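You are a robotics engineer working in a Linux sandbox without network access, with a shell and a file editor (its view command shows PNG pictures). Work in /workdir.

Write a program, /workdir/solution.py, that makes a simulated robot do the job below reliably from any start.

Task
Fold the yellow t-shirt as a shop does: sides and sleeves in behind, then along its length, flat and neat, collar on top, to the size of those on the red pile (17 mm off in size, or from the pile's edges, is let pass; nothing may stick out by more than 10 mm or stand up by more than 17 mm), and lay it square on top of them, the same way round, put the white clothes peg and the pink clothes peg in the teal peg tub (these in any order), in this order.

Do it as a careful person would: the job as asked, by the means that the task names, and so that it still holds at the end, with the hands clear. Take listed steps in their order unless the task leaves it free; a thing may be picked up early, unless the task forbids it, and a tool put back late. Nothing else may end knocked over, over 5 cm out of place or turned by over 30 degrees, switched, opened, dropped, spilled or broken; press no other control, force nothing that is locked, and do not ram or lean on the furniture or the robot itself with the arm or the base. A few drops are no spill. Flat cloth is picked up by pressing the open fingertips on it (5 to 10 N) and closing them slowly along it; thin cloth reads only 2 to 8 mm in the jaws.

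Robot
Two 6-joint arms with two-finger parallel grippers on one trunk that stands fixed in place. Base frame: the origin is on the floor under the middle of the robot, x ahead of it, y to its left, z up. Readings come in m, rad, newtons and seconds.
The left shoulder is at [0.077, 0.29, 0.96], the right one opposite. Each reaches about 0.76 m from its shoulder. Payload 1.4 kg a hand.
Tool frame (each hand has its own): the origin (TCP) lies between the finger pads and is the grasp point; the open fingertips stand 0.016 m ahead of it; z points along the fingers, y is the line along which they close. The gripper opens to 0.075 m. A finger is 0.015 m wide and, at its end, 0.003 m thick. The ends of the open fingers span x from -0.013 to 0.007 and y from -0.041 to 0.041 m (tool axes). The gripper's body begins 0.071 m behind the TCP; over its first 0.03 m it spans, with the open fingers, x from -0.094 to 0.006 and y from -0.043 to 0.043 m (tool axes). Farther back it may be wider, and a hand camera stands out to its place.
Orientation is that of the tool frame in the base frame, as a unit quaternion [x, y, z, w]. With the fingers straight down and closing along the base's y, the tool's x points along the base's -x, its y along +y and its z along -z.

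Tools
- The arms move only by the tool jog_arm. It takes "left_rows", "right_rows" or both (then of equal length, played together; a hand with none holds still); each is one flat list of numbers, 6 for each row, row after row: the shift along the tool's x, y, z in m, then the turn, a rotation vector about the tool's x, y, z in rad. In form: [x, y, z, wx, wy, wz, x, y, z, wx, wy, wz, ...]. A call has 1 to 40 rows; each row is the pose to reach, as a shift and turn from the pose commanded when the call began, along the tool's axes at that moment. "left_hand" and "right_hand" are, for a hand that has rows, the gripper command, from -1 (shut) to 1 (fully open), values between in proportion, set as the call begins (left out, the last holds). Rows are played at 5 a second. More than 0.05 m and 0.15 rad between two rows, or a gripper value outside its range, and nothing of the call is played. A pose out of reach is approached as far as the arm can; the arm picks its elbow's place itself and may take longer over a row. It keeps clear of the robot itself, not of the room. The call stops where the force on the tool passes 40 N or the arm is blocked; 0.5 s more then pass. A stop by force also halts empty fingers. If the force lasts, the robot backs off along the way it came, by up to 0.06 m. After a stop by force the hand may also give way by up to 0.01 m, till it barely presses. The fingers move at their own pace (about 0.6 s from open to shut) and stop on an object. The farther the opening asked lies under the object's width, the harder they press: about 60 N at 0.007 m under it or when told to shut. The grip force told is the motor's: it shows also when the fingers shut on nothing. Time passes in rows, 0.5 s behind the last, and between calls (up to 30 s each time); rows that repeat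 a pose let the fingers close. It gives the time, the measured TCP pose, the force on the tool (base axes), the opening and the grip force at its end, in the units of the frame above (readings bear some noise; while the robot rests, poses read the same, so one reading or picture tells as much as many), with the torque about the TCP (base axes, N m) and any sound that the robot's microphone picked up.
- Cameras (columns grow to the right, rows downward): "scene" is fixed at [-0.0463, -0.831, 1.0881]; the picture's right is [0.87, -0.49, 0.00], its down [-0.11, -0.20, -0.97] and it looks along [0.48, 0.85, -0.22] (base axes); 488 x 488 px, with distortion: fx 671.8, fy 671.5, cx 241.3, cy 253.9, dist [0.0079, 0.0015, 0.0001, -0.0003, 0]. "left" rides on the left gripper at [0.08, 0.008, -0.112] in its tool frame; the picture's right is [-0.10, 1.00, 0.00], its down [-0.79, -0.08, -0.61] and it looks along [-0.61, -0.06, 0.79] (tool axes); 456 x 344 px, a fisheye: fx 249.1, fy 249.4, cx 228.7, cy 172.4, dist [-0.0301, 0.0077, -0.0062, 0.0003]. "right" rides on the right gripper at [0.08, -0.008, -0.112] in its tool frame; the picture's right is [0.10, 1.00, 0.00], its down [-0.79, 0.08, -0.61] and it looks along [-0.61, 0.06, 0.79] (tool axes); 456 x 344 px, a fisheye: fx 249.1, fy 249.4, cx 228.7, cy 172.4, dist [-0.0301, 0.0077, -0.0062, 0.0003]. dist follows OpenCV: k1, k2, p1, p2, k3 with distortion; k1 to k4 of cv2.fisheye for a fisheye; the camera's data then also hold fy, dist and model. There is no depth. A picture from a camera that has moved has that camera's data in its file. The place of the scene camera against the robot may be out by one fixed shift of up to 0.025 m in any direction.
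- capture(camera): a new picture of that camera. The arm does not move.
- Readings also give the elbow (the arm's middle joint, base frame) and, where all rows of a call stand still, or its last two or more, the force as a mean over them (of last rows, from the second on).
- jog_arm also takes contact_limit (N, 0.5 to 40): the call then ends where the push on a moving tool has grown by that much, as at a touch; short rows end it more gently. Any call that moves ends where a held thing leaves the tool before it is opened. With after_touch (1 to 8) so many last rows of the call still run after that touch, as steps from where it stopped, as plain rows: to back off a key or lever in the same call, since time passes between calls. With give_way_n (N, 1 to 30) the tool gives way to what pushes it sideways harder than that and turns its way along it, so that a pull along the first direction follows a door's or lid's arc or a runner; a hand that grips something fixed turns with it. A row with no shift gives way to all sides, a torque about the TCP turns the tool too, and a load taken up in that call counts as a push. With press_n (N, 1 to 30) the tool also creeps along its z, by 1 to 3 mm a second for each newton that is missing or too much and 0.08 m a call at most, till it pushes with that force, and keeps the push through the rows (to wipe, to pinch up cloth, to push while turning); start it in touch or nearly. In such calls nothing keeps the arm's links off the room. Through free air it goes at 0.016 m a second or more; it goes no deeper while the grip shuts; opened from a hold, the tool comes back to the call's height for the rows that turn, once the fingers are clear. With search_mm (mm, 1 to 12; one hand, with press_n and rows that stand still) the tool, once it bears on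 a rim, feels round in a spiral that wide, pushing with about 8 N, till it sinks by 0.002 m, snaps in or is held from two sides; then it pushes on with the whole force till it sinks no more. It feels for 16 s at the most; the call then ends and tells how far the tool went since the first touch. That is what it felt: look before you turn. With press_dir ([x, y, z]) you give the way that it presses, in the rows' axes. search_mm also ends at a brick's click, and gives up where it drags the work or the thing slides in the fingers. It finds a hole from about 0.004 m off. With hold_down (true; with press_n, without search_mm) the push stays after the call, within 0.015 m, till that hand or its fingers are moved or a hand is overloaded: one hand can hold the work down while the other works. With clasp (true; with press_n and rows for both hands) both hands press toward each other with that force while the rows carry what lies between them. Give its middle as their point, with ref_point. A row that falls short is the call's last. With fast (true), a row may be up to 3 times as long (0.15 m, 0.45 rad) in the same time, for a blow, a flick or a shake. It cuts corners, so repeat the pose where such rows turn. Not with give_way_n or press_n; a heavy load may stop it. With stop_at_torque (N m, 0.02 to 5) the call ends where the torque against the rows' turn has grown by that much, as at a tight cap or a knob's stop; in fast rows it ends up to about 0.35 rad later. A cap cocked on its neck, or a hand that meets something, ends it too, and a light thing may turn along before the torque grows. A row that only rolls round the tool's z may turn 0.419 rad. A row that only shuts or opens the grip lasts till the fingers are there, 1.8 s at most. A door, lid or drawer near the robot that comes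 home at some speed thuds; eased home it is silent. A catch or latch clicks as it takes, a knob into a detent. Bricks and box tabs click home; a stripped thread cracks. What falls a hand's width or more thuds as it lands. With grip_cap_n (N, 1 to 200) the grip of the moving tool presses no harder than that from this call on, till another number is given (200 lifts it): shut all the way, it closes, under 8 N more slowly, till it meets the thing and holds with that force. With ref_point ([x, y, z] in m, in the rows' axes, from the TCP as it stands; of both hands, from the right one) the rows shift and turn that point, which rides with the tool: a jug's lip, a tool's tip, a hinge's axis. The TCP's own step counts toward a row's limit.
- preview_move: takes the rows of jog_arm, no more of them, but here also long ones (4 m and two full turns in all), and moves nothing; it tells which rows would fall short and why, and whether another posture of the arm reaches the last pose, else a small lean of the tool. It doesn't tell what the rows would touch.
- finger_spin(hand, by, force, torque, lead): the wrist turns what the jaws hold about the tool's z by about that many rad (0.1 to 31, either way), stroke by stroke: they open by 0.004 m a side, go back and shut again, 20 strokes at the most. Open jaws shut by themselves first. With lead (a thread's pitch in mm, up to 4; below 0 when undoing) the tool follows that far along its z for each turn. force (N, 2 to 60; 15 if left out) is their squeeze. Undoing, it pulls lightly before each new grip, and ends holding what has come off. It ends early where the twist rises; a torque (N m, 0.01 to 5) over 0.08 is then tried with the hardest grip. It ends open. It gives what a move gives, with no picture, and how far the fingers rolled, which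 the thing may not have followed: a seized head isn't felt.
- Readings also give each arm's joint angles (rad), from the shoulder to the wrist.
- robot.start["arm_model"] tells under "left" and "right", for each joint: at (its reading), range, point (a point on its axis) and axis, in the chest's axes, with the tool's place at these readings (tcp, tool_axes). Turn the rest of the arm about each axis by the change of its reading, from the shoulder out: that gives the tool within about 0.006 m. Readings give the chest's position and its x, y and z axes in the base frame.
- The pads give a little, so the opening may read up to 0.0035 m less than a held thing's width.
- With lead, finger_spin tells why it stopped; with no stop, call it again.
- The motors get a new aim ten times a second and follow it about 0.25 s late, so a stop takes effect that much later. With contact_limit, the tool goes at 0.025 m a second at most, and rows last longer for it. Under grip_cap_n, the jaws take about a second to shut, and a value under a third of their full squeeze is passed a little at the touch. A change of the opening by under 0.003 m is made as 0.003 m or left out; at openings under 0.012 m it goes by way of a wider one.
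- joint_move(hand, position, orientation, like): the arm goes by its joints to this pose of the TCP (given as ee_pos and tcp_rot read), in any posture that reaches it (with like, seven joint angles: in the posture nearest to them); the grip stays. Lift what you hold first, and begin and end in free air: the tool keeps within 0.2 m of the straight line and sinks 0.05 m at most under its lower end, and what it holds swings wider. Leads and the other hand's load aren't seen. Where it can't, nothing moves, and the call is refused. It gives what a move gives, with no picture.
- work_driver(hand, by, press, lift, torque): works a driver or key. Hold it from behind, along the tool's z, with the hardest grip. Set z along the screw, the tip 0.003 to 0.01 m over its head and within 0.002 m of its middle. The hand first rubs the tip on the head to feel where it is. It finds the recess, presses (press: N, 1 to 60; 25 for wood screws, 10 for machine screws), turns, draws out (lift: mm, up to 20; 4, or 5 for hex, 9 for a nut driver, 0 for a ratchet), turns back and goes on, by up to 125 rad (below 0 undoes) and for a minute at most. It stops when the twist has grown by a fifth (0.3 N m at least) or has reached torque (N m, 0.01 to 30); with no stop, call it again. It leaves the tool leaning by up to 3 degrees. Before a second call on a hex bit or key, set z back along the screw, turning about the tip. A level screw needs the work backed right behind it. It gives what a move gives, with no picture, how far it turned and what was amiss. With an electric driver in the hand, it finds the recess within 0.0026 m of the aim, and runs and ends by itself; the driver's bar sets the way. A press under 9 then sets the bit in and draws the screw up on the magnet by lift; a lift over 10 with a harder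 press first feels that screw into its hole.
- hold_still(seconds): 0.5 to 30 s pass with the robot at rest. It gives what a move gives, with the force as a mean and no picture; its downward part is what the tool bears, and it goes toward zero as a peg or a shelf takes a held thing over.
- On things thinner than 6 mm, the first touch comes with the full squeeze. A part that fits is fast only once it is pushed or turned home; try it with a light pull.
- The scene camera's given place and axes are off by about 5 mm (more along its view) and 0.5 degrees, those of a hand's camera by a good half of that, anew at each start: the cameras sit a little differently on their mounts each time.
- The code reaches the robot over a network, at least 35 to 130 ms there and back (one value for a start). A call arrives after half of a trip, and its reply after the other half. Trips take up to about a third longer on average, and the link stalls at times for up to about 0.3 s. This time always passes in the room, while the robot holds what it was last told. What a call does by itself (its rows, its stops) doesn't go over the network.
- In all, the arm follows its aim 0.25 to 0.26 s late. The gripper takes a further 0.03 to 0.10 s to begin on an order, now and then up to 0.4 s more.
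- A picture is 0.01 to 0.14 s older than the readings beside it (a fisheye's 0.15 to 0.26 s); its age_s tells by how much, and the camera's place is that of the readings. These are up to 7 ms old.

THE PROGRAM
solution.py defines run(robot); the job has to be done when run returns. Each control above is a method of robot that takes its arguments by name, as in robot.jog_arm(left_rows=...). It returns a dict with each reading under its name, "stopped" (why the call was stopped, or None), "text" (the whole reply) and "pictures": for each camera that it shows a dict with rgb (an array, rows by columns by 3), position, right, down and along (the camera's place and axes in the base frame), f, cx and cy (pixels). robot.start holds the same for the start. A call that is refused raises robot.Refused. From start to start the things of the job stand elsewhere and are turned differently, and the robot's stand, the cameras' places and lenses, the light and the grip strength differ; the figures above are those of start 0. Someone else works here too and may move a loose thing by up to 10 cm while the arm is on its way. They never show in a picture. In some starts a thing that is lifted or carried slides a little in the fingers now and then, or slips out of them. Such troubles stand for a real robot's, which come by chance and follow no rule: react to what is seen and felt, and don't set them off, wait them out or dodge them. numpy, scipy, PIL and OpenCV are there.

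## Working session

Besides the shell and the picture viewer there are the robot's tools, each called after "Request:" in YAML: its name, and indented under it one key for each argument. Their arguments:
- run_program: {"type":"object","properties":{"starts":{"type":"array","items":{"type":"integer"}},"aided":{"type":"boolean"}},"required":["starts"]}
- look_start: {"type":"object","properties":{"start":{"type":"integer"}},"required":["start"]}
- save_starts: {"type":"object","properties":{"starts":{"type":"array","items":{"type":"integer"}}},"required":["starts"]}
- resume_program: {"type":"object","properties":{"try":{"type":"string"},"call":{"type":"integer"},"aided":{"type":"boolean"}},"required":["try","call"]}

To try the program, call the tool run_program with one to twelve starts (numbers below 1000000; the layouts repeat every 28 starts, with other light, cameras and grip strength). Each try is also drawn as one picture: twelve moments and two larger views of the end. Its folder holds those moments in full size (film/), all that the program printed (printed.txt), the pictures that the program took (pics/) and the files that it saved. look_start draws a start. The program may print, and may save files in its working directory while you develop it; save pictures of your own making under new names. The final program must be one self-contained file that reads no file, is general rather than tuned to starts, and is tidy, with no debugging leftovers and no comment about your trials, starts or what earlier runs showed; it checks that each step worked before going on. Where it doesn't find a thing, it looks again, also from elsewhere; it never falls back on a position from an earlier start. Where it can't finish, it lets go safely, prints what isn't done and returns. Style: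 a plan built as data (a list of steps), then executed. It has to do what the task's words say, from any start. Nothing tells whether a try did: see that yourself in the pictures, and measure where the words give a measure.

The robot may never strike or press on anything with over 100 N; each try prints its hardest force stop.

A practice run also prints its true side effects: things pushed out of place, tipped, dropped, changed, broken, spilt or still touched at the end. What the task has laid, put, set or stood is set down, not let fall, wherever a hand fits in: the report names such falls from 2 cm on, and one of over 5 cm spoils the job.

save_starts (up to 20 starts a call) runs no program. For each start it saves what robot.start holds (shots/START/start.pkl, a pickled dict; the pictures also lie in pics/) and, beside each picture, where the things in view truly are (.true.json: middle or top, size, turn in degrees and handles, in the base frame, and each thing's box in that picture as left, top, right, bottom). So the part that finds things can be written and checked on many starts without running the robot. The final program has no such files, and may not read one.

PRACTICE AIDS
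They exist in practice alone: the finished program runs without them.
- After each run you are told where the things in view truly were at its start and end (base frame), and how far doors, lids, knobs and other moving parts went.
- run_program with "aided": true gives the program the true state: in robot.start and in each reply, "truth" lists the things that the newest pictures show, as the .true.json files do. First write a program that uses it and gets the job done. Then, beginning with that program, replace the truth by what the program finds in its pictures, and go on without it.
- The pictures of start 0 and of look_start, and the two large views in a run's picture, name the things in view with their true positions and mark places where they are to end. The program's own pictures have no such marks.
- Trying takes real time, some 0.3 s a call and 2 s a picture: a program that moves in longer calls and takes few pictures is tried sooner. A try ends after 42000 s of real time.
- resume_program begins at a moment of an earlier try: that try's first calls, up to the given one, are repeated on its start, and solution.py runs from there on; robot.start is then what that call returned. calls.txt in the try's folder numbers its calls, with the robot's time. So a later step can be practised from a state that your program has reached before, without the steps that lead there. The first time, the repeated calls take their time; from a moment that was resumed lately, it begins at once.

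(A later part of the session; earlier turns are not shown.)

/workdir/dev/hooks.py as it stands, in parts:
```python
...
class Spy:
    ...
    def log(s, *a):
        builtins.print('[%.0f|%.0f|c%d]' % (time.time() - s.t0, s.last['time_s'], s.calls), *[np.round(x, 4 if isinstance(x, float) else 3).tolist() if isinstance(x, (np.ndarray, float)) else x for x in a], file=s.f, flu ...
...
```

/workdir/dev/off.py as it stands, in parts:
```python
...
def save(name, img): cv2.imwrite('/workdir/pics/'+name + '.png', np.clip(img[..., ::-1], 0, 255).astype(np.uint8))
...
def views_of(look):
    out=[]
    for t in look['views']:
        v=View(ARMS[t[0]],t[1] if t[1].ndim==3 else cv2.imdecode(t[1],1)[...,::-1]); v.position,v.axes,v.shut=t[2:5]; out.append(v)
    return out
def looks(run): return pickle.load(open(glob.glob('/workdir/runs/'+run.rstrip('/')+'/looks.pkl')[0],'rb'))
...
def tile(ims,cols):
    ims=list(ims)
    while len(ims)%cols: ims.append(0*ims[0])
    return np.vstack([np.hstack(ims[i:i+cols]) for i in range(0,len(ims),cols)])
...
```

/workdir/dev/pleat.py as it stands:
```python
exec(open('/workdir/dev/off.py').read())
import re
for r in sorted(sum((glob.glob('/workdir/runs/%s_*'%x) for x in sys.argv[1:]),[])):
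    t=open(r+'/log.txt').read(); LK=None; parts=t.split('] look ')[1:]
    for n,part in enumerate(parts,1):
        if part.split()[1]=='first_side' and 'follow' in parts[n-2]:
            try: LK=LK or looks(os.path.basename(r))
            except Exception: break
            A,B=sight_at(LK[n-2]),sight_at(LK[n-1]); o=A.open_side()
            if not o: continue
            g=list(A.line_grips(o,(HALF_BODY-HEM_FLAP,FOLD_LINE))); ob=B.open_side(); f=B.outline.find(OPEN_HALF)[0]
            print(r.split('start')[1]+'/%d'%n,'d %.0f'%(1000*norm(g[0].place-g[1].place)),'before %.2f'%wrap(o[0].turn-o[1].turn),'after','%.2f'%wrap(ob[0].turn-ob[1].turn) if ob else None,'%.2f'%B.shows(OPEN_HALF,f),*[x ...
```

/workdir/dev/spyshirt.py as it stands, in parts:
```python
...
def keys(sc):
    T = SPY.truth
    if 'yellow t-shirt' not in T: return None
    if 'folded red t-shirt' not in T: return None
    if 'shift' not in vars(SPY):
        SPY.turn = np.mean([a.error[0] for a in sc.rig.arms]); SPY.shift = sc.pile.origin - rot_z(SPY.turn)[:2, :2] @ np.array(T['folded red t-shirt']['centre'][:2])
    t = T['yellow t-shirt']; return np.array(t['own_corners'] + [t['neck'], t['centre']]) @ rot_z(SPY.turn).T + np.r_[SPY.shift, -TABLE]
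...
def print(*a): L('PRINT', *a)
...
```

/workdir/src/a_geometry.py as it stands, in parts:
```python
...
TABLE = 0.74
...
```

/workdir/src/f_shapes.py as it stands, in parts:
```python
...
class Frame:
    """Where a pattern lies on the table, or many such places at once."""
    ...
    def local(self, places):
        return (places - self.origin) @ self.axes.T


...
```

View /workdir/pics/tmp.png

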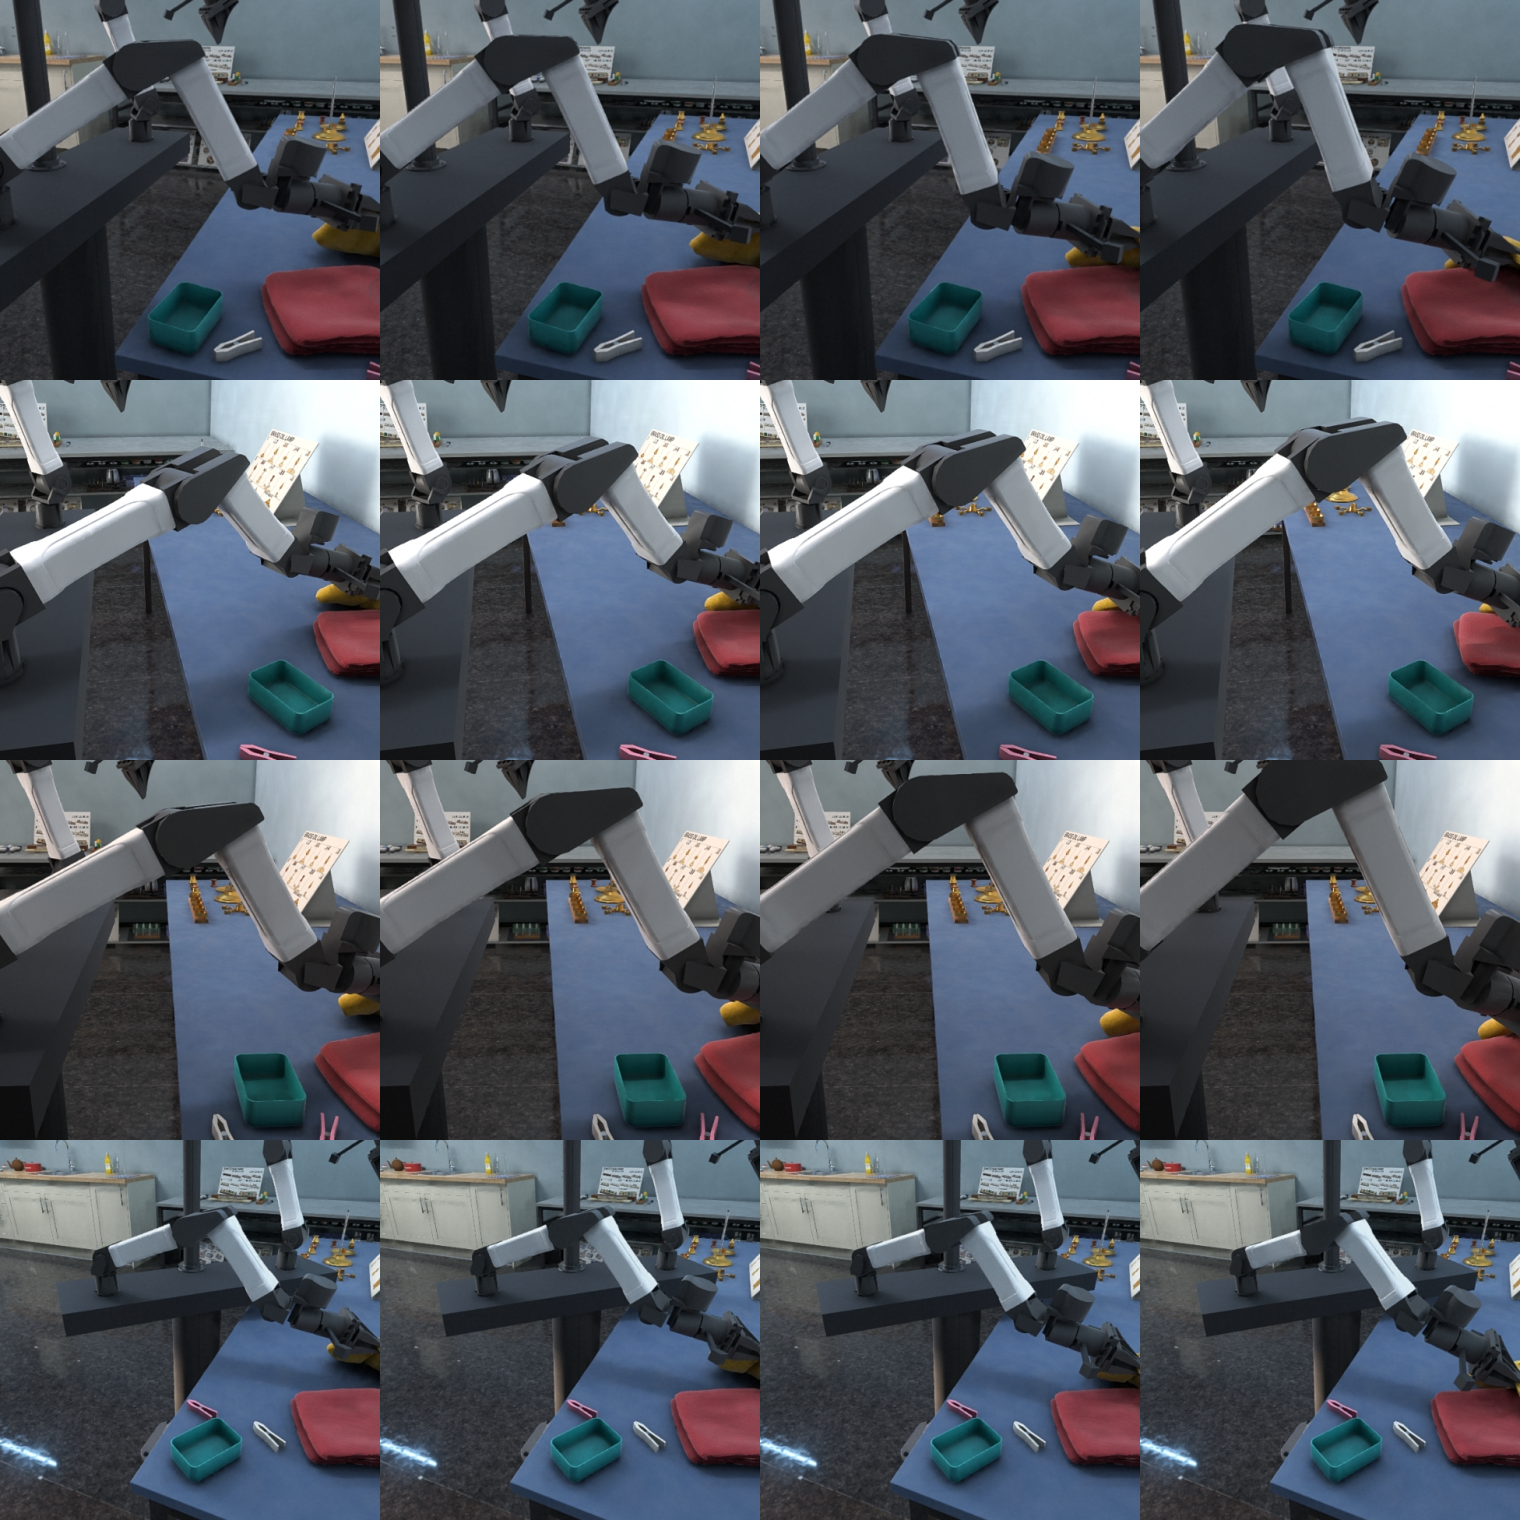

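```bash
cd /workdir && python3 dev/held.py 190 8 '048_start15[4679]' '048_start16[046]'
```

```text
(no output)
```

View /workdir/pics/tmp.png

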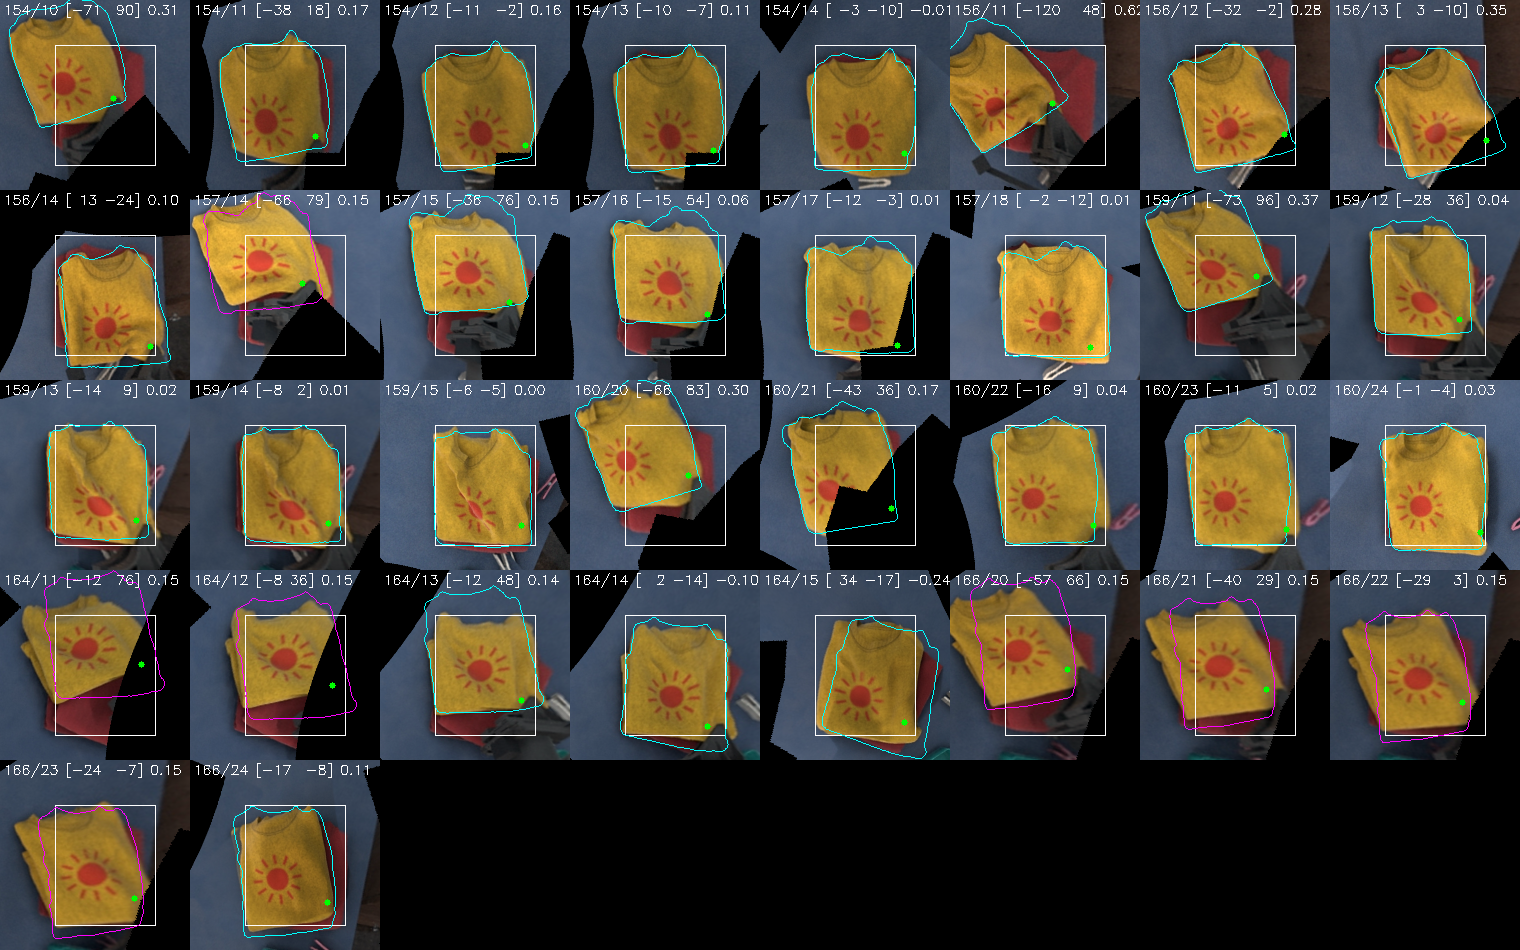

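```bash
cd /workdir && python3 dev/pleat.py 048 | cut -c1-110; cat dev/folds.py | cut -c1-260; python3 - <<'EOF'
exec(open('/workdir/dev/off.py').read())
import re
ims=[]
for s in (162,164,165,166,167):
    t=open('/workdir/runs/048_start%d/log.txt'%s).read()
    for n in re.findall(r'\] look (\d+) first_side',t):
        for k in (int(n)-1,int(n)): ims.append(cv2.resize(cv2.imread('/workdir/runs/048_start%d/look%02d.png'%(s,k))[...,::-1],(250,250),interpolation=cv2.INTER_AREA))
save('tmp',tile(ims,6))
EOF
```

```text
154/6 d 328 before -0.25 after 0.12 0.73 [2.2,2.9][[6,0,3],[-8,-4,3]] [2.1,2.6][[2,-1,0],[4,4,5]] [0.3, 0.538]
156/7 d 365 before 0.12 after 0.13 0.85 [2.2,3][[0,5,1],[-0,-3,7]] [2.2,2.7][[3,0,-1],[3,3,4]] [0.375, 0.5] 3.
157/10 d 351 before 0.05 after 0.19 0.82 [2.5,2.5][[7,2,4],[-2,1,6]] [2.3,2][[1,-3,0],[4,5,5]] [0.325, 0.5] 3.
159/7 d 352 before 0.07 after 0.13 0.84 [3.1,2.5][[-0,7,-2],[2,-5,2]] [3.1,2.5][[0,-3,1],[0,-1,-2]] [0.45, 0.4
160/16 d 341 before 0.00 after 0.11 0.79 [3.4,2.9][[-3,6,-2],[0,-7,-1]] [3.4,2.9][[-1,-4,1],[4,2,2]] [0.438, 0
161/7 d 357 before 0.05 after 0.10 0.83 [3,2.1][[-2,4,-4],[-4,-10,-1]] [2.9,2.1][[1,-1,2],[4,2,2]] [0.425, 0.4
162/9 d 329 before -0.11 after -0.17 0.53 [2.4,2.4][[-1,5,-0],[-1,-8,3]] [2.1,2.4][[-0,-2,1],[2,2,3]] [0.475, 
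162/11 d 329 before -0.05 after -0.03 0.61 [3.6,2.1][[1,7,0],[-2,-6,3]] [3.3,2.1][[-1,-2,0],[2,3,3]] [0.475, 0
163/6 d 355 before 0.03 after 0.05 0.90 [3,3.7][[-2,5,-1],[-1,-7,0]] [2.8,3.5][[2,-1,-0],[2,4,1]] [0.412, 0.4]
164/5 d 344 before 0.07 after 0.12 0.79 [2.9,2.9][[-1,5,2],[-2,-6,1]] [2.9,2.9][[0,-3,-1],[-1,2,-0]] [0.438, 0
164/7 d 350 before 0.08 after 0.16 0.79 [3.4,3.6][[-1,4,1],[-3,-4,1]] [3.4,3.4][[1,-4,1],[1,5,4]] [0.438, 0.42
165/7 d 356 before 0.04 after 0.15 0.78 [2.4,2.4][[3,8,1],[-3,-6,1]] [2,2.2][[-2,-1,-1],[3,1,3]] [0.425, 0.513
165/9 d 344 before -0.02 after 0.10 0.77 [2.7,2.6][[1,5,1],[-2,-5,2]] [2.7,2.4][[-1,-3,-1],[4,5,5]] [0.425, 0.
166/5 d 347 before -0.03 after 0.15 0.80 [2.7,3.1][[-2,3,-1],[-2,-11,-2]] [2.7,2.7][[-2,-1,1],[2,0,1]] [0.438,
166/7 d 356 before 0.07 after -0.23 0.48 [2.4,2.4][[-2,3,-1],[-2,-9,-2]] [2.4,2.4][[-1,-2,1],[3,1,1]] [0.438, 
166/16 d 360 before 0.07 after 0.06 0.90 [2.7,2.6][[-2,3,-1],[0,-7,-1]] [2.6,2.4][[-1,-2,0],[3,1,1]] [0.438, 0
167/5 d 359 before 0.04 after 0.11 0.84 [2.5,2.5][[-0,7,-0],[-1,-7,2]] [2.3,2.3][[0,-1,1],[0,0,1]] [0.4, 0.375
167/13 d 356 before 0.06 after -0.28 0.57 [2.8,2.1][[-4,6,-3],[-1,-8,2]] [2.5,2.1][[-1,-0,-2],[2,-0,-1]] [0.4,
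167/15 d 313 before -0.27 after -0.09 0.60 [2.1,1.8][[-1,4,-3],[2,-8,2]] [2.1,1.8][[1,-0,-1],[1,-1,1]] [0.4, 0
167/17 d 305 before -0.31 after -0.16 0.44 [3.2,2.5][[-1,4,-3],[-1,-7,2]] [3,2.5][[2,-2,-0],[2,0,1]] [0.4, 0.3
# folds.py run size regex cols [starts]: looks whose note matches
import sys,glob,cv2,numpy as np,re
run,sz,rx,cols=sys.argv[1],int(sys.argv[2]),sys.argv[3],int(sys.argv[4]); only=sys.argv[5:]; ims=[]
for r in sorted(glob.glob('/workdir/runs/%s_*'%run),key=lambda f:int(f.split('start')[-1])):
    if only and r.split('start')[-1] not in only: continue
    for n,note in re.findall(r'\] look (\d+) (\S+)',open(r+'/log.txt').read()):
        if re.search(rx,note): ims.append(cv2.resize(cv2.imread(r+'/look%02d.png'%int(n)),(sz,sz),interpolation=cv2.INTER_AREA))
print(len(ims)); ims+=[0*ims[0]]*(-len(ims)%cols); cv2.imwrite('/workdir/pics/tmp.png',np.vstack([np.hstack(ims[i:i+cols]) for i in range(0,len(ims),cols)]))
```

View /workdir/pics/tmp.png

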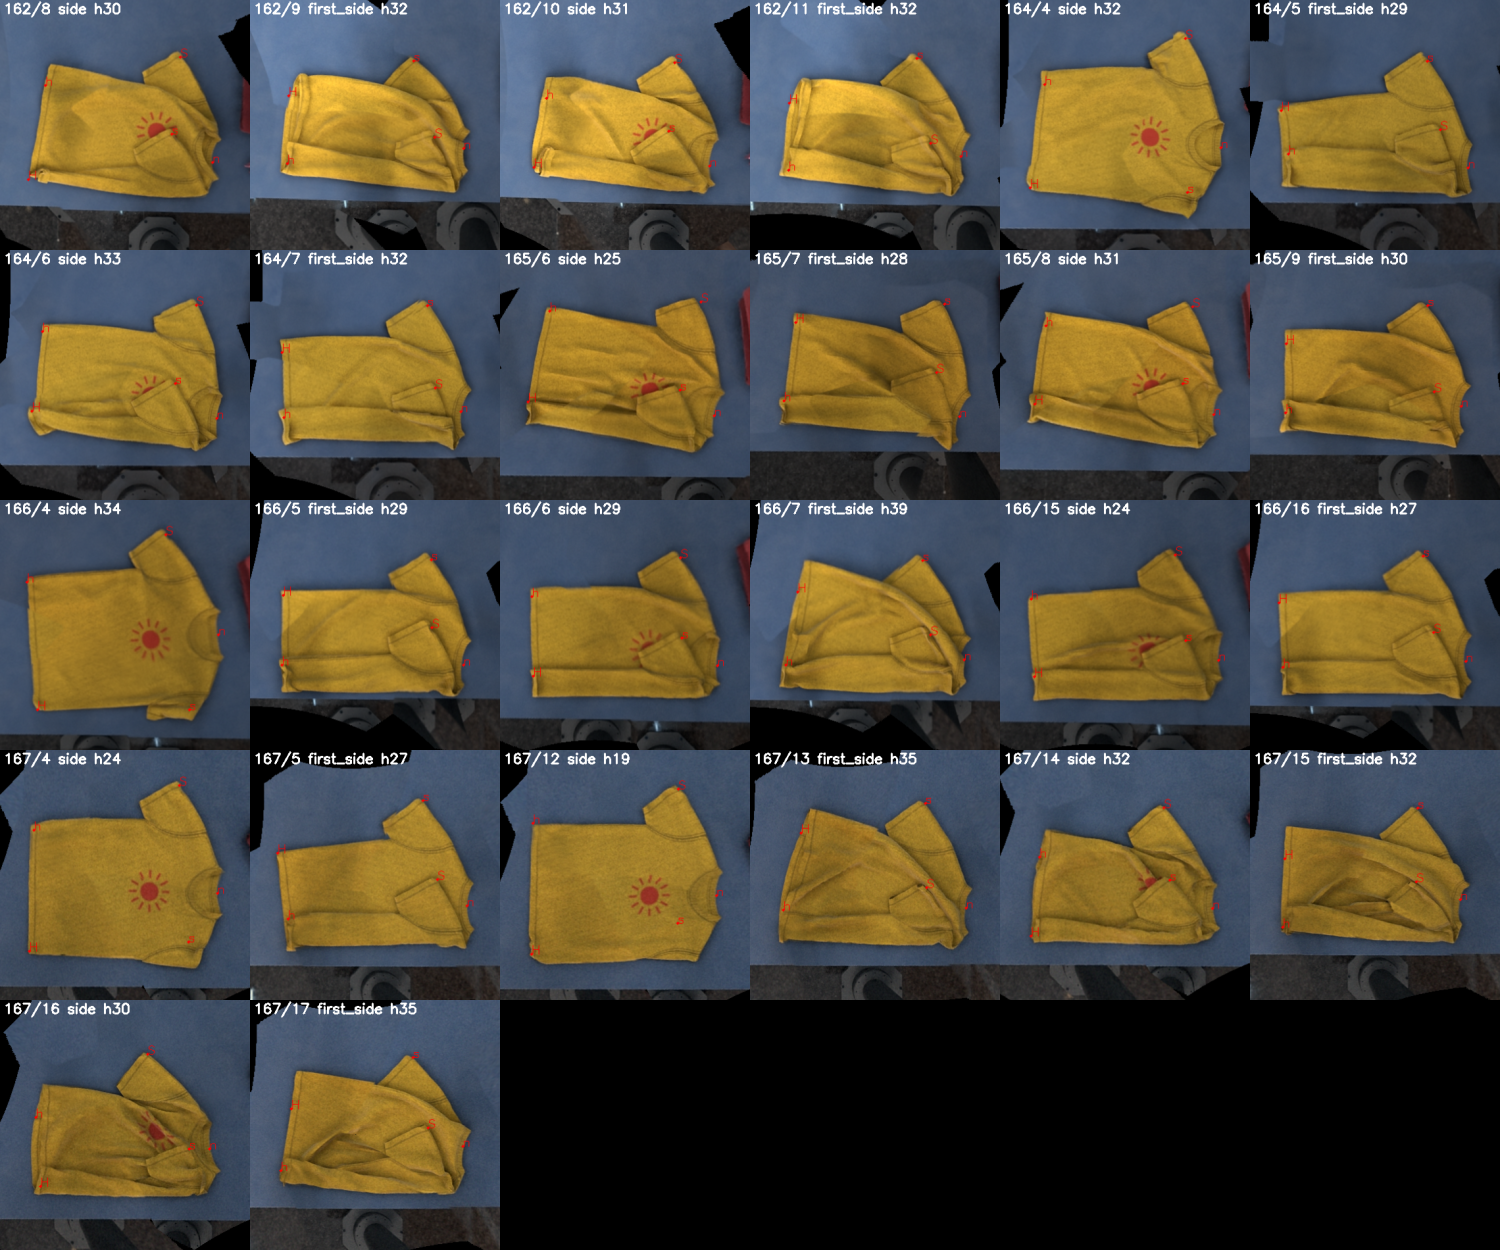

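```bash
cd /workdir && cat > dev/len.py <<'EOF'
# len.py RUN size cols [starts]: after first fold, hem corner, sleeve, length fold
exec(open('/workdir/dev/off.py').read())
import re
ims=[]; N=int(sys.argv[2])
for r in sorted(glob.glob('/workdir/runs/%s_*'%sys.argv[1])):
    if sys.argv[4:] and r.split('start')[1] not in sys.argv[4:]: continue
    t=open(r+'/log.txt').read()
    for n in re.findall(r'\] look (\d+) its_length',t):
        for k in (int(n)-1,int(n)): ims.append(cv2.resize(cv2.imread(r+'/look%02d.png'%k)[...,::-1],(N,N),interpolation=cv2.INTER_AREA))
save('tmp',tile(ims,int(sys.argv[3])))
EOF
python3 dev/len.py 048 300 6; for s in 157 159 160 163 164; do grep -A9 "STEP fold it along" runs/048_start$s/log.txt | grep -E "pinch|follow|open|packet" | cut -d' ' -f2- | tr '\n' ' ' | sed 's/  */ /g'; echo; done
```

```text
 pinch True [5.9, 3.4] [[7.0, -5.0, 8.0], [-0.0, -1.0, 8.0]] follow True [3.4, 3.1] [[1.0, -1.0, 0.0], [1.0, -1.0, 3.0]] open from [3.4, 3.1] 

 pinch True [5.0, 3.4] [[3.0, -4.0, 1.0], [-3.0, -4.0, 3.0]] follow True [3.1, 2.9] [[-3.0, -2.0, 3.0], [-1.0, -1.0, 3.0]] open from [3.1, 2.9] packet [0.186, 0.234] [0.397, 0.318] 6.1791 
 pinch True [3.9, 3.9] [[1.0, -5.0, 4.0], [-1.0, 0.0, 5.0]] follow True [3.7, 3.7] [[-0.0, 1.0, 2.0], [3.0, -3.0, -0.0]] open from [3.7, 3.7] packet [0.19, 0.243] [0.376, 0.29] 6.3078 
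 pinch True [3.6, 2.9] [[-1.0, -9.0, 4.0], [-7.0, -5.0, 3.0]] follow True [3.5, 2.8] [[-0.0, -0.0, 1.0], [3.0, 3.0, 10.0]] open from [3.5, 2.8] packet [0.19, 0.237] [0.417, 0.311] 6.2648 
```

View /workdir/pics/tmp.png

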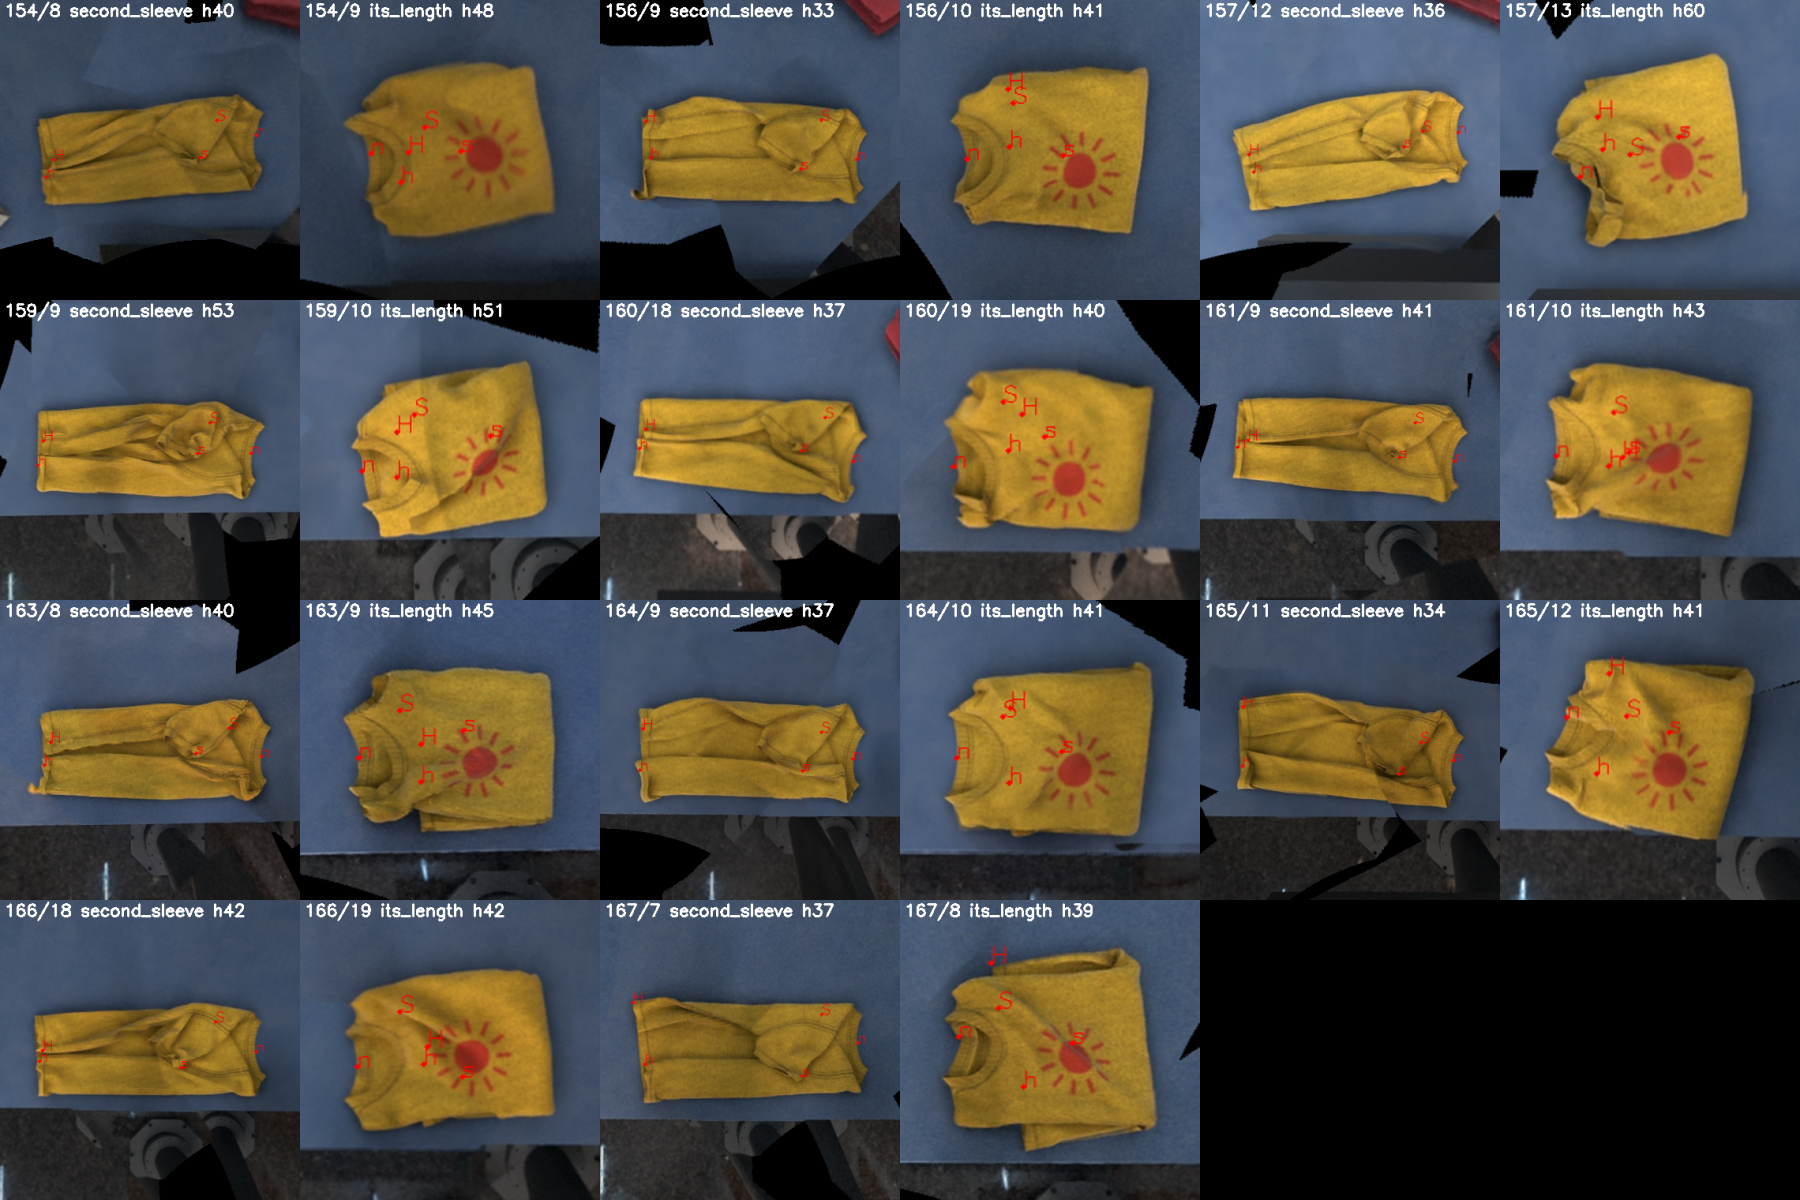

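```bash
cd /workdir && python3 - <<'EOF'
exec(open('/workdir/dev/off.py').read())
import re
ims=[]
for s in (156,164,165,167,159,161,163,166):
    r='/workdir/runs/048_start%d'%s; t=open(r+'/log.txt').read()
    n=int(re.findall(r'\] look (\d+) its_length',t)[0])
    for k in (n-3,n-2,n-1): ims.append(cv2.resize(cv2.imread(r+'/look%02d.png'%k)[50:330,:,::-1],(300,221),interpolation=cv2.INTER_AREA)); cv2.putText(ims[-1],str(s),(3,14),0,.5,(255,255,255))
    m=re.search(r'STEP fold in the second side(.*?)STEP fold it along',t,re.S).group(1); print(s,re.findall(r'hem (\[.*?\]) tip (\[.*?\])',m)[0],re.findall(r'pinch \w+ (.*)',m))
save('tmp',tile(ims,6))
EOF
```

```text
156 ('[-0.129, -0.004]', '[-0.231, 0.313]') ['[3.0] [[8.0, 2.0, 2.0]]', '[1.9] [[6.0, 3.0, 3.0]]']
164 ('[-0.135, -0.008]', '[-0.232, 0.313]') ['[2.2] [[6.0, 1.0, 2.0]]', '[2.8] [[4.0, 3.0, 1.0]]']
165 ('[-0.135, -0.008]', '[-0.225, 0.292]') ['[1.9] [[7.0, 3.0, 2.0]]', '[3.2] [[7.0, 0.0, 2.0]]']
167 ('[-0.123, -0.006]', '[-0.231, 0.32]') ['[2.8] [[3.0, 1.0, -3.0]]', '[2.5] [[2.0, 3.0, -0.0]]']
159 ('[-0.152, -0.002]', '[-0.232, 0.312]') ['[2.2] [[5.0, 0.0, -2.0]]', '[2.2] [[4.0, 4.0, -0.0]]']
161 ('[-0.151, 0.008]', '[-0.232, 0.336]') ['[3.0] [[1.0, -1.0, -4.0]]', '[2.1] [[2.0, 4.0, -4.0]]']
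163 ('[-0.149, -0.001]', '[-0.228, 0.314]') ['[2.3] [[11.0, 2.0, 1.0]]', '[2.3] [[6.0, 4.0, 1.0]]']
166 ('[-0.138, -0.002]', '[-0.233, 0.312]') ['[2.7] [[6.0, 2.0, -2.0]]', '[2.4] [[2.0, 3.0, -1.0]]']
```

View /workdir/pics/tmp.png

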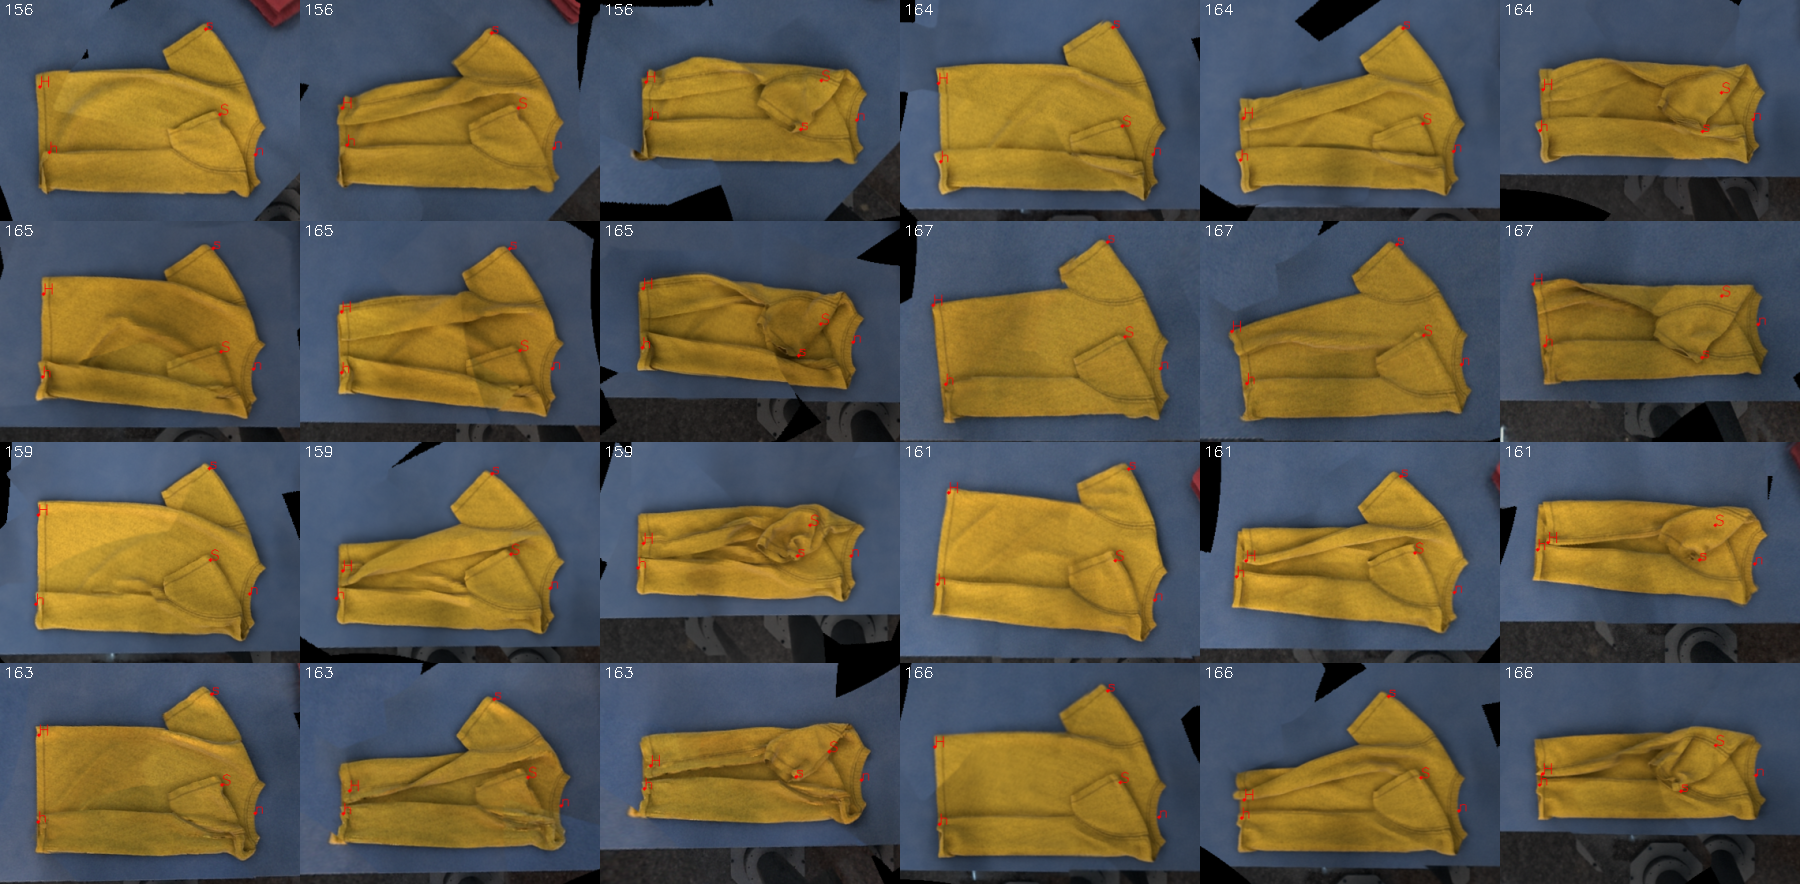

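```bash
cd /workdir && cat > dev/geo.py <<'EOF'
# geo.py RUNS: geometry of strips and packets
import sys,glob,re,numpy as np
for run in sys.argv[1:]:
  for r in sorted(glob.glob('/workdir/runs/%s_*'%run)):
    for part in open(r+'/log.txt').read().split('STEP fold in the first side')[1:]:
        part=part.split('STEP spread')[0]; S=re.findall(r'strip (\[\[.*?\]\]) (\S+) collar (\[.*?\]) hem (\[.*?\]) tip (\[.*?\])',part)
        if not S: continue
        g=lambda s:int(eval(s)[0]*1000); o=[r.split('start')[1],'col',g(S[0][2]),'hem',g(S[0][3]),'side',eval(S[0][0])[0][:3],'tip',g(S[0][4])]
        H=re.findall(r'\] look \d+ \S+ .* h(\d+)',part)
        if len(S)>3: a=np.array(eval(S[-1][0])); o+=['| w',(a[1]-a[0]).tolist(),'col',g(S[-1][2]),'h',H[2]]
        P=re.findall(r'packet (\[.*?\])',part)
        if P: o+=['| pk',P[0],H[3]]
        R=re.findall(r'RESULT (.*) over r,c,l,f (.*)',part)
        if R: o+=['|',*R[0],int(H[-1])-42]
        print(' '.join(map(str,o)).replace(', ',','))
EOF
python3 dev/geo.py 047 048
```

```text
140 col 8 hem -134 side [-139,-144,-147] tip -236 | w [157,169,183,175,159,157] col -74 h 35
141 col 17 hem -138 side [-145,-146,-149] tip -229 | w [162,178,185,187,177,181] col 17 h 33 | pk [0.188,0.21] 39 | [183,212] [14,-1] -0.018 [22,-8,-12,-5] 49
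142 col -2 hem -134 side [-147,-159,-165] tip -253 | w [173,183,187,189,190,192] col 5 h 42 | pk [0.203,0.233] 42
143 col 21 hem -155 side [-157,-156,-154] tip -230 | w [164,172,177,183,178,177] col 16 h 40 | pk [0.192,0.221] 36 | [189,217] [-2,2] 0.026 [0,-4,10,-7] 36
144 col 18 hem -160 side [-162,-160,-159] tip -233 | w [149,155,160,191,192,205] col 28 h 43
144 col 5 hem -158 side [-163,-165,-165] tip -239 | w [152,157,166,169,185,194] col 13 h 50 | pk [0.189,0.225] 51 | [199,220] [14,-2] 0.034 [22,2,7,-1] 44
146 col -2 hem -167 side [-172,-174,-174] tip -236 | w [184,190,184,178,172,169] col -10 h 30 | pk [0.192,0.214] 46 | [189,205] [25,26] -0.135 [33,19,-14,-26] 38
147 col 10 hem -139 side [-146,-150,-154] tip -244 | w [160,168,179,180,179,177] col 8 h 47 | pk [0.19,0.227] 38 | [185,214] [5,2] -0.036 [4,-5,-1,-1] 37
148 col -14 hem -137 side [-143,-149,-152] tip -236 | w [154,169,178,183,175,155] col -74 h 50
150 col 4 hem -152 side [-154,-151,-150] tip -221 | w [162,170,183,176,181,178] col 1 h 36 | pk [0.2,0.218] 45 | [195,218] [0,-8] 0.018 [8,-10,4,3] 45
151 col -1 hem -128 side [-140,-146,-152] tip -248 | w [166,169,180,193,195,182] col -85 h 46
151 col -17 hem -148 side [-151,-158,-163] tip -247 | w [166,176,176,175,172,169] col -16 h 42 | pk [0.205,0.211] 48 | [212,210] [1,-5] -0.01 [27,-9,13,0] 41
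153 col 24 hem -153 side [-155,-158,-156] tip -229
153 col 16 hem -140 side [-148,-149,-147] tip -228 | w [145,150,158,165,175,182] col 15 h 40
153 col 38 hem -140 side [-144,-144,-140] tip -213
154 col 1 hem -156 side [-160,-161,-164] tip -242 | w [169,174,172,172,179,181] col 6 h 40 | pk [0.195,0.225] 48 | [198,231] [-4,-21] 0.09 [0,-14,18,23] 48
156 col 15 hem -128 side [-138,-140,-144] tip -230 | w [176,194,192,185,184,176] col 12 h 33 | pk [0.184,0.224] 41
157 col 7 hem -136 side [-146,-151,-155] tip -238 | w [162,177,188,191,184,181] col 12 h 36 | pk [0.199,0.21] 60 | [203,217] [0,-14] -0.01 [8,-18,16,14] 34
159 col 10 hem -151 side [-155,-156,-157] tip -233 | w [154,162,168,175,177,179] col 12 h 53 | pk [0.183,0.221] 51 | [179,216] [-6,-1] 0.004 [-8,-7,4,-3] 45
160 col 20 hem -148 side [-151,-153,-152] tip -212 | w [154,161,168,174,178,187] col 22 h 37 | pk [0.186,0.234] 40 | [196,235] [3,-8] 0.017 [7,2,6,18] 34
161 col 14 hem -150 side [-153,-153,-153] tip -231 | w [156,163,172,173,170,181] col 12 h 41 | pk [0.181,0.234] 43 | [181,238] [1,-12] -0.015 [-1,-3,6,19] 39
163 col 7 hem -149 side [-152,-153,-153] tip -228 | w [160,167,176,183,179,191] col 13 h 40 | pk [0.19,0.243] 45 | [195,233] [9,-12] 0.033 [13,-8,4,15] 36
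164 col 24 hem -90 side [-107,-120,-129] tip -229
164 col 17 hem -136 side [-144,-148,-150] tip -231 | w [183,185,179,178,179,177] col 13 h 37 | pk [0.19,0.237] 41 | [182,223] [8,-8] -0.137 [15,-11,-2,14] 37
165 col 33 hem -156 side [-158,-156,-154] tip -222
165 col 4 hem -135 side [-144,-150,-151] tip -226 | w [179,193,186,182,180,183] col 5 h 34 | pk [0.198,0.221] 41 | [198,224] [1,-4] -0.109 [19,-1,9,9] 36
166 col 26 hem -139 side [-142,-142,-142] tip -221
166 col 9 hem -136 side [-142,-145,-147] tip -233 | w [155,158,162,162,173,168] col 4 h 42 | pk [0.174,0.243] 42 | [166,213] [-23,-7] 0.142 [-22,-2,10,10] 33
167 col 16 hem -123 side [-132,-136,-140] tip -232 | w [198,183,179,176,173,169] col -9 h 37 | pk [0.22,0.239] 39
```

```bash
cd /workdir && python3 dev/fit2.py 047 048 | cut -c1-250 | sed 's/hand.*old/old/' | tail -11; python3 dev/fit2.py 047 048 | head -1; python3 - <<'EOF'
exec(open('/workdir/dev/off.py').read())
import re
for s in (154,160,161,163,165,157,166):
    r='048_start%d'%s; t=open('/workdir/runs/'+r+'/log.txt').read(); pre=t[:t.index('RESULT')]; n=int(re.findall(r'\] look (\d+)',pre)[-1]); LK=looks(r); k=LK[n-1]; P=Frame(*LK[n-2]['haul']['pile'])
    print(s,re.findall(r'truth (.*)',pre)[-1].replace(' ',''),re.findall(r'RESULT (.*)',t)[0].replace(', ',','),'cams',[(np.r_[P.local(v.position[:2]),v.position[2]-TABLE]*100).round().astype(int).tolist() for kk in (LK[n-3],k) for v in views_of(kk)])
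print(k['truth']['yellow t-shirt'],k['truth']['folded red t-shirt'])
EOF
```

```text
151/20 entry -0.08 true [ 0.24  0.05  0.05 -0.   -0.03] old [[91, -66], [101, -64], [97, -65], [96, -62], [96, -61]]
154/9 entry -0.08 true [0.17 0.07 0.12 0.07 0.06] old [[76, -67], [77, -70], [71, -69], [71, -69], [72, -69]]
156/10 entry -0.14 true [ 0.55  0.12  0.15 -0.06] old [[82, -68], [96, -51], [84, -56], [79, -53]]
157/13 entry -0.33 true [ 0.07 -0.14 -0.16 -0.14 -0.13] old [[74, -63], [80, -65], [80, -69], [74, -68], [74, -66]]
159/10 entry -0.09 true [ 0.25 -0.01  0.    0.02  0.03] old [[71, -64], [69, -65], [71, -64], [69, -64], [70, -62]]
160/19 entry 0.17 true [ 0.24  0.15  0.01 -0.   -0.01] old [[73, -67], [71, -71], [77, -68], [77, -68], [77, -67]]
161/10 entry 0.18 true [0.27 0.1  0.15 0.05 0.  ] old [[79, -73], [78, -75], [79, -75], [73, -73], [73, -72]]
163/9 entry 0.15 true [ 0.15 -0.03 -0.06 -0.11] old [[91, -56], [93, -56], [88, -54], [84, -54]]
164/10 entry -0.09 true [ 0.17 -0.03 -0.13 -0.19 -0.17] old [[87, -56], [79, -59], [76, -59], [73, -62], [80, -55]]
165/12 entry 0.17 true [ 0.36  0.18  0.11  0.01 -0.06] old [[85, -57], [77, -58], [76, -60], [74, -62], [76, -61]]
166/19 entry 0.07 true [0.29 0.18 0.16 0.19 0.19] old [[76, -68], [79, -68], [78, -68], [76, -71], [75, -71]]
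[-1.001  0.134  6.967]
154 [[78,-110],[39,110],[-113,59],[-81,-129],[-7,88],[-4,-25]] [198,231] [-4,-21] 0.09 over r,c,l,f [0,-14,18,23] cams [[-15, 8, 34], [2, 6, 31], [-16, 5, 33]]
160 [[85,-135],[89,89],[-99,85],[-82,-123],[-24,100],[7,-22]] [196,235] [3,-8] 0.017 over r,c,l,f [7,2,6,18] cams [[-19, -3, 40], [-13, -4, 35], [12, -5, 29], [-2, -2, 36]]
161 [[79,-133],[89,89],[-105,88],[-87,-130],[-21,98],[-3,-24]] [181,238] [1,-12] -0.015 over r,c,l,f [-1,-3,6,19] cams [[-16, 8, 41], [-5, 1, 34], [4, -15, 31], [4, -12, 35]]
163 [[96,-133],[72,109],[-74,93],[-73,-132],[25,96],[10,-30]] [195,233] [9,-12] 0.033 over r,c,l,f [13,-8,4,15] cams [[-26, -3, 41], [-8, -6, 37], [4, -4, 29]]
165 [[92,-122],[115,63],[-83,109],[-101,-98],[22,102],[2,-14]] [198,224] [1,-4] -0.109 over r,c,l,f [19,-1,9,9] cams [[-20, 0, 40], [-1, -4, 35], [-3, -21, 30]]
157 [[104,-75],[23,125],[-141,80],[-84,-107],[-48,114],[-17,3]] [203,217] [0,-14] -0.01 over r,c,l,f [8,-18,16,14] cams [[-20, 4, 35], [-4, 4, 31], [-16, 13, 34]]
166 [[61,-70],[2,135],[-154,94],[-99,-119],[-74,117],[-43,1]] [166,213] [-23,-7] 0.142 over r,c,l,f [-22,-2,10,10] cams [[-36, -3, 41], [4, 0, 32], [-4, -11, 43]]
{'name': 'yellow t-shirt', 'centre': [0.625, -0.265, 0.79], 'corners': [[0.571, -0.379, 0.785], [0.765, -0.289, 0.789], [0.7, -0.141, 0.745], [0.498, -0.229, 0.797]], 'top_z': 0.815, 'own_corners': [[0.673, -0.227, 0.789], [0.674, -0.258, 0.791], [0.624, -0.228, 0.792], [0.718, -0.283, 0.787]], 'lies_open': 0.28, 'neck': [0.735, -0.217, 0.763]} {'name': 'folded red t-shirt', 'centre': [0.631, -0.308, 0.771], 'size': [0.189, 0.229, 0.021], 'yaw': -81.0, 'tilt': 0, 'foot_top_z': [0.761, 0.782]}
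```

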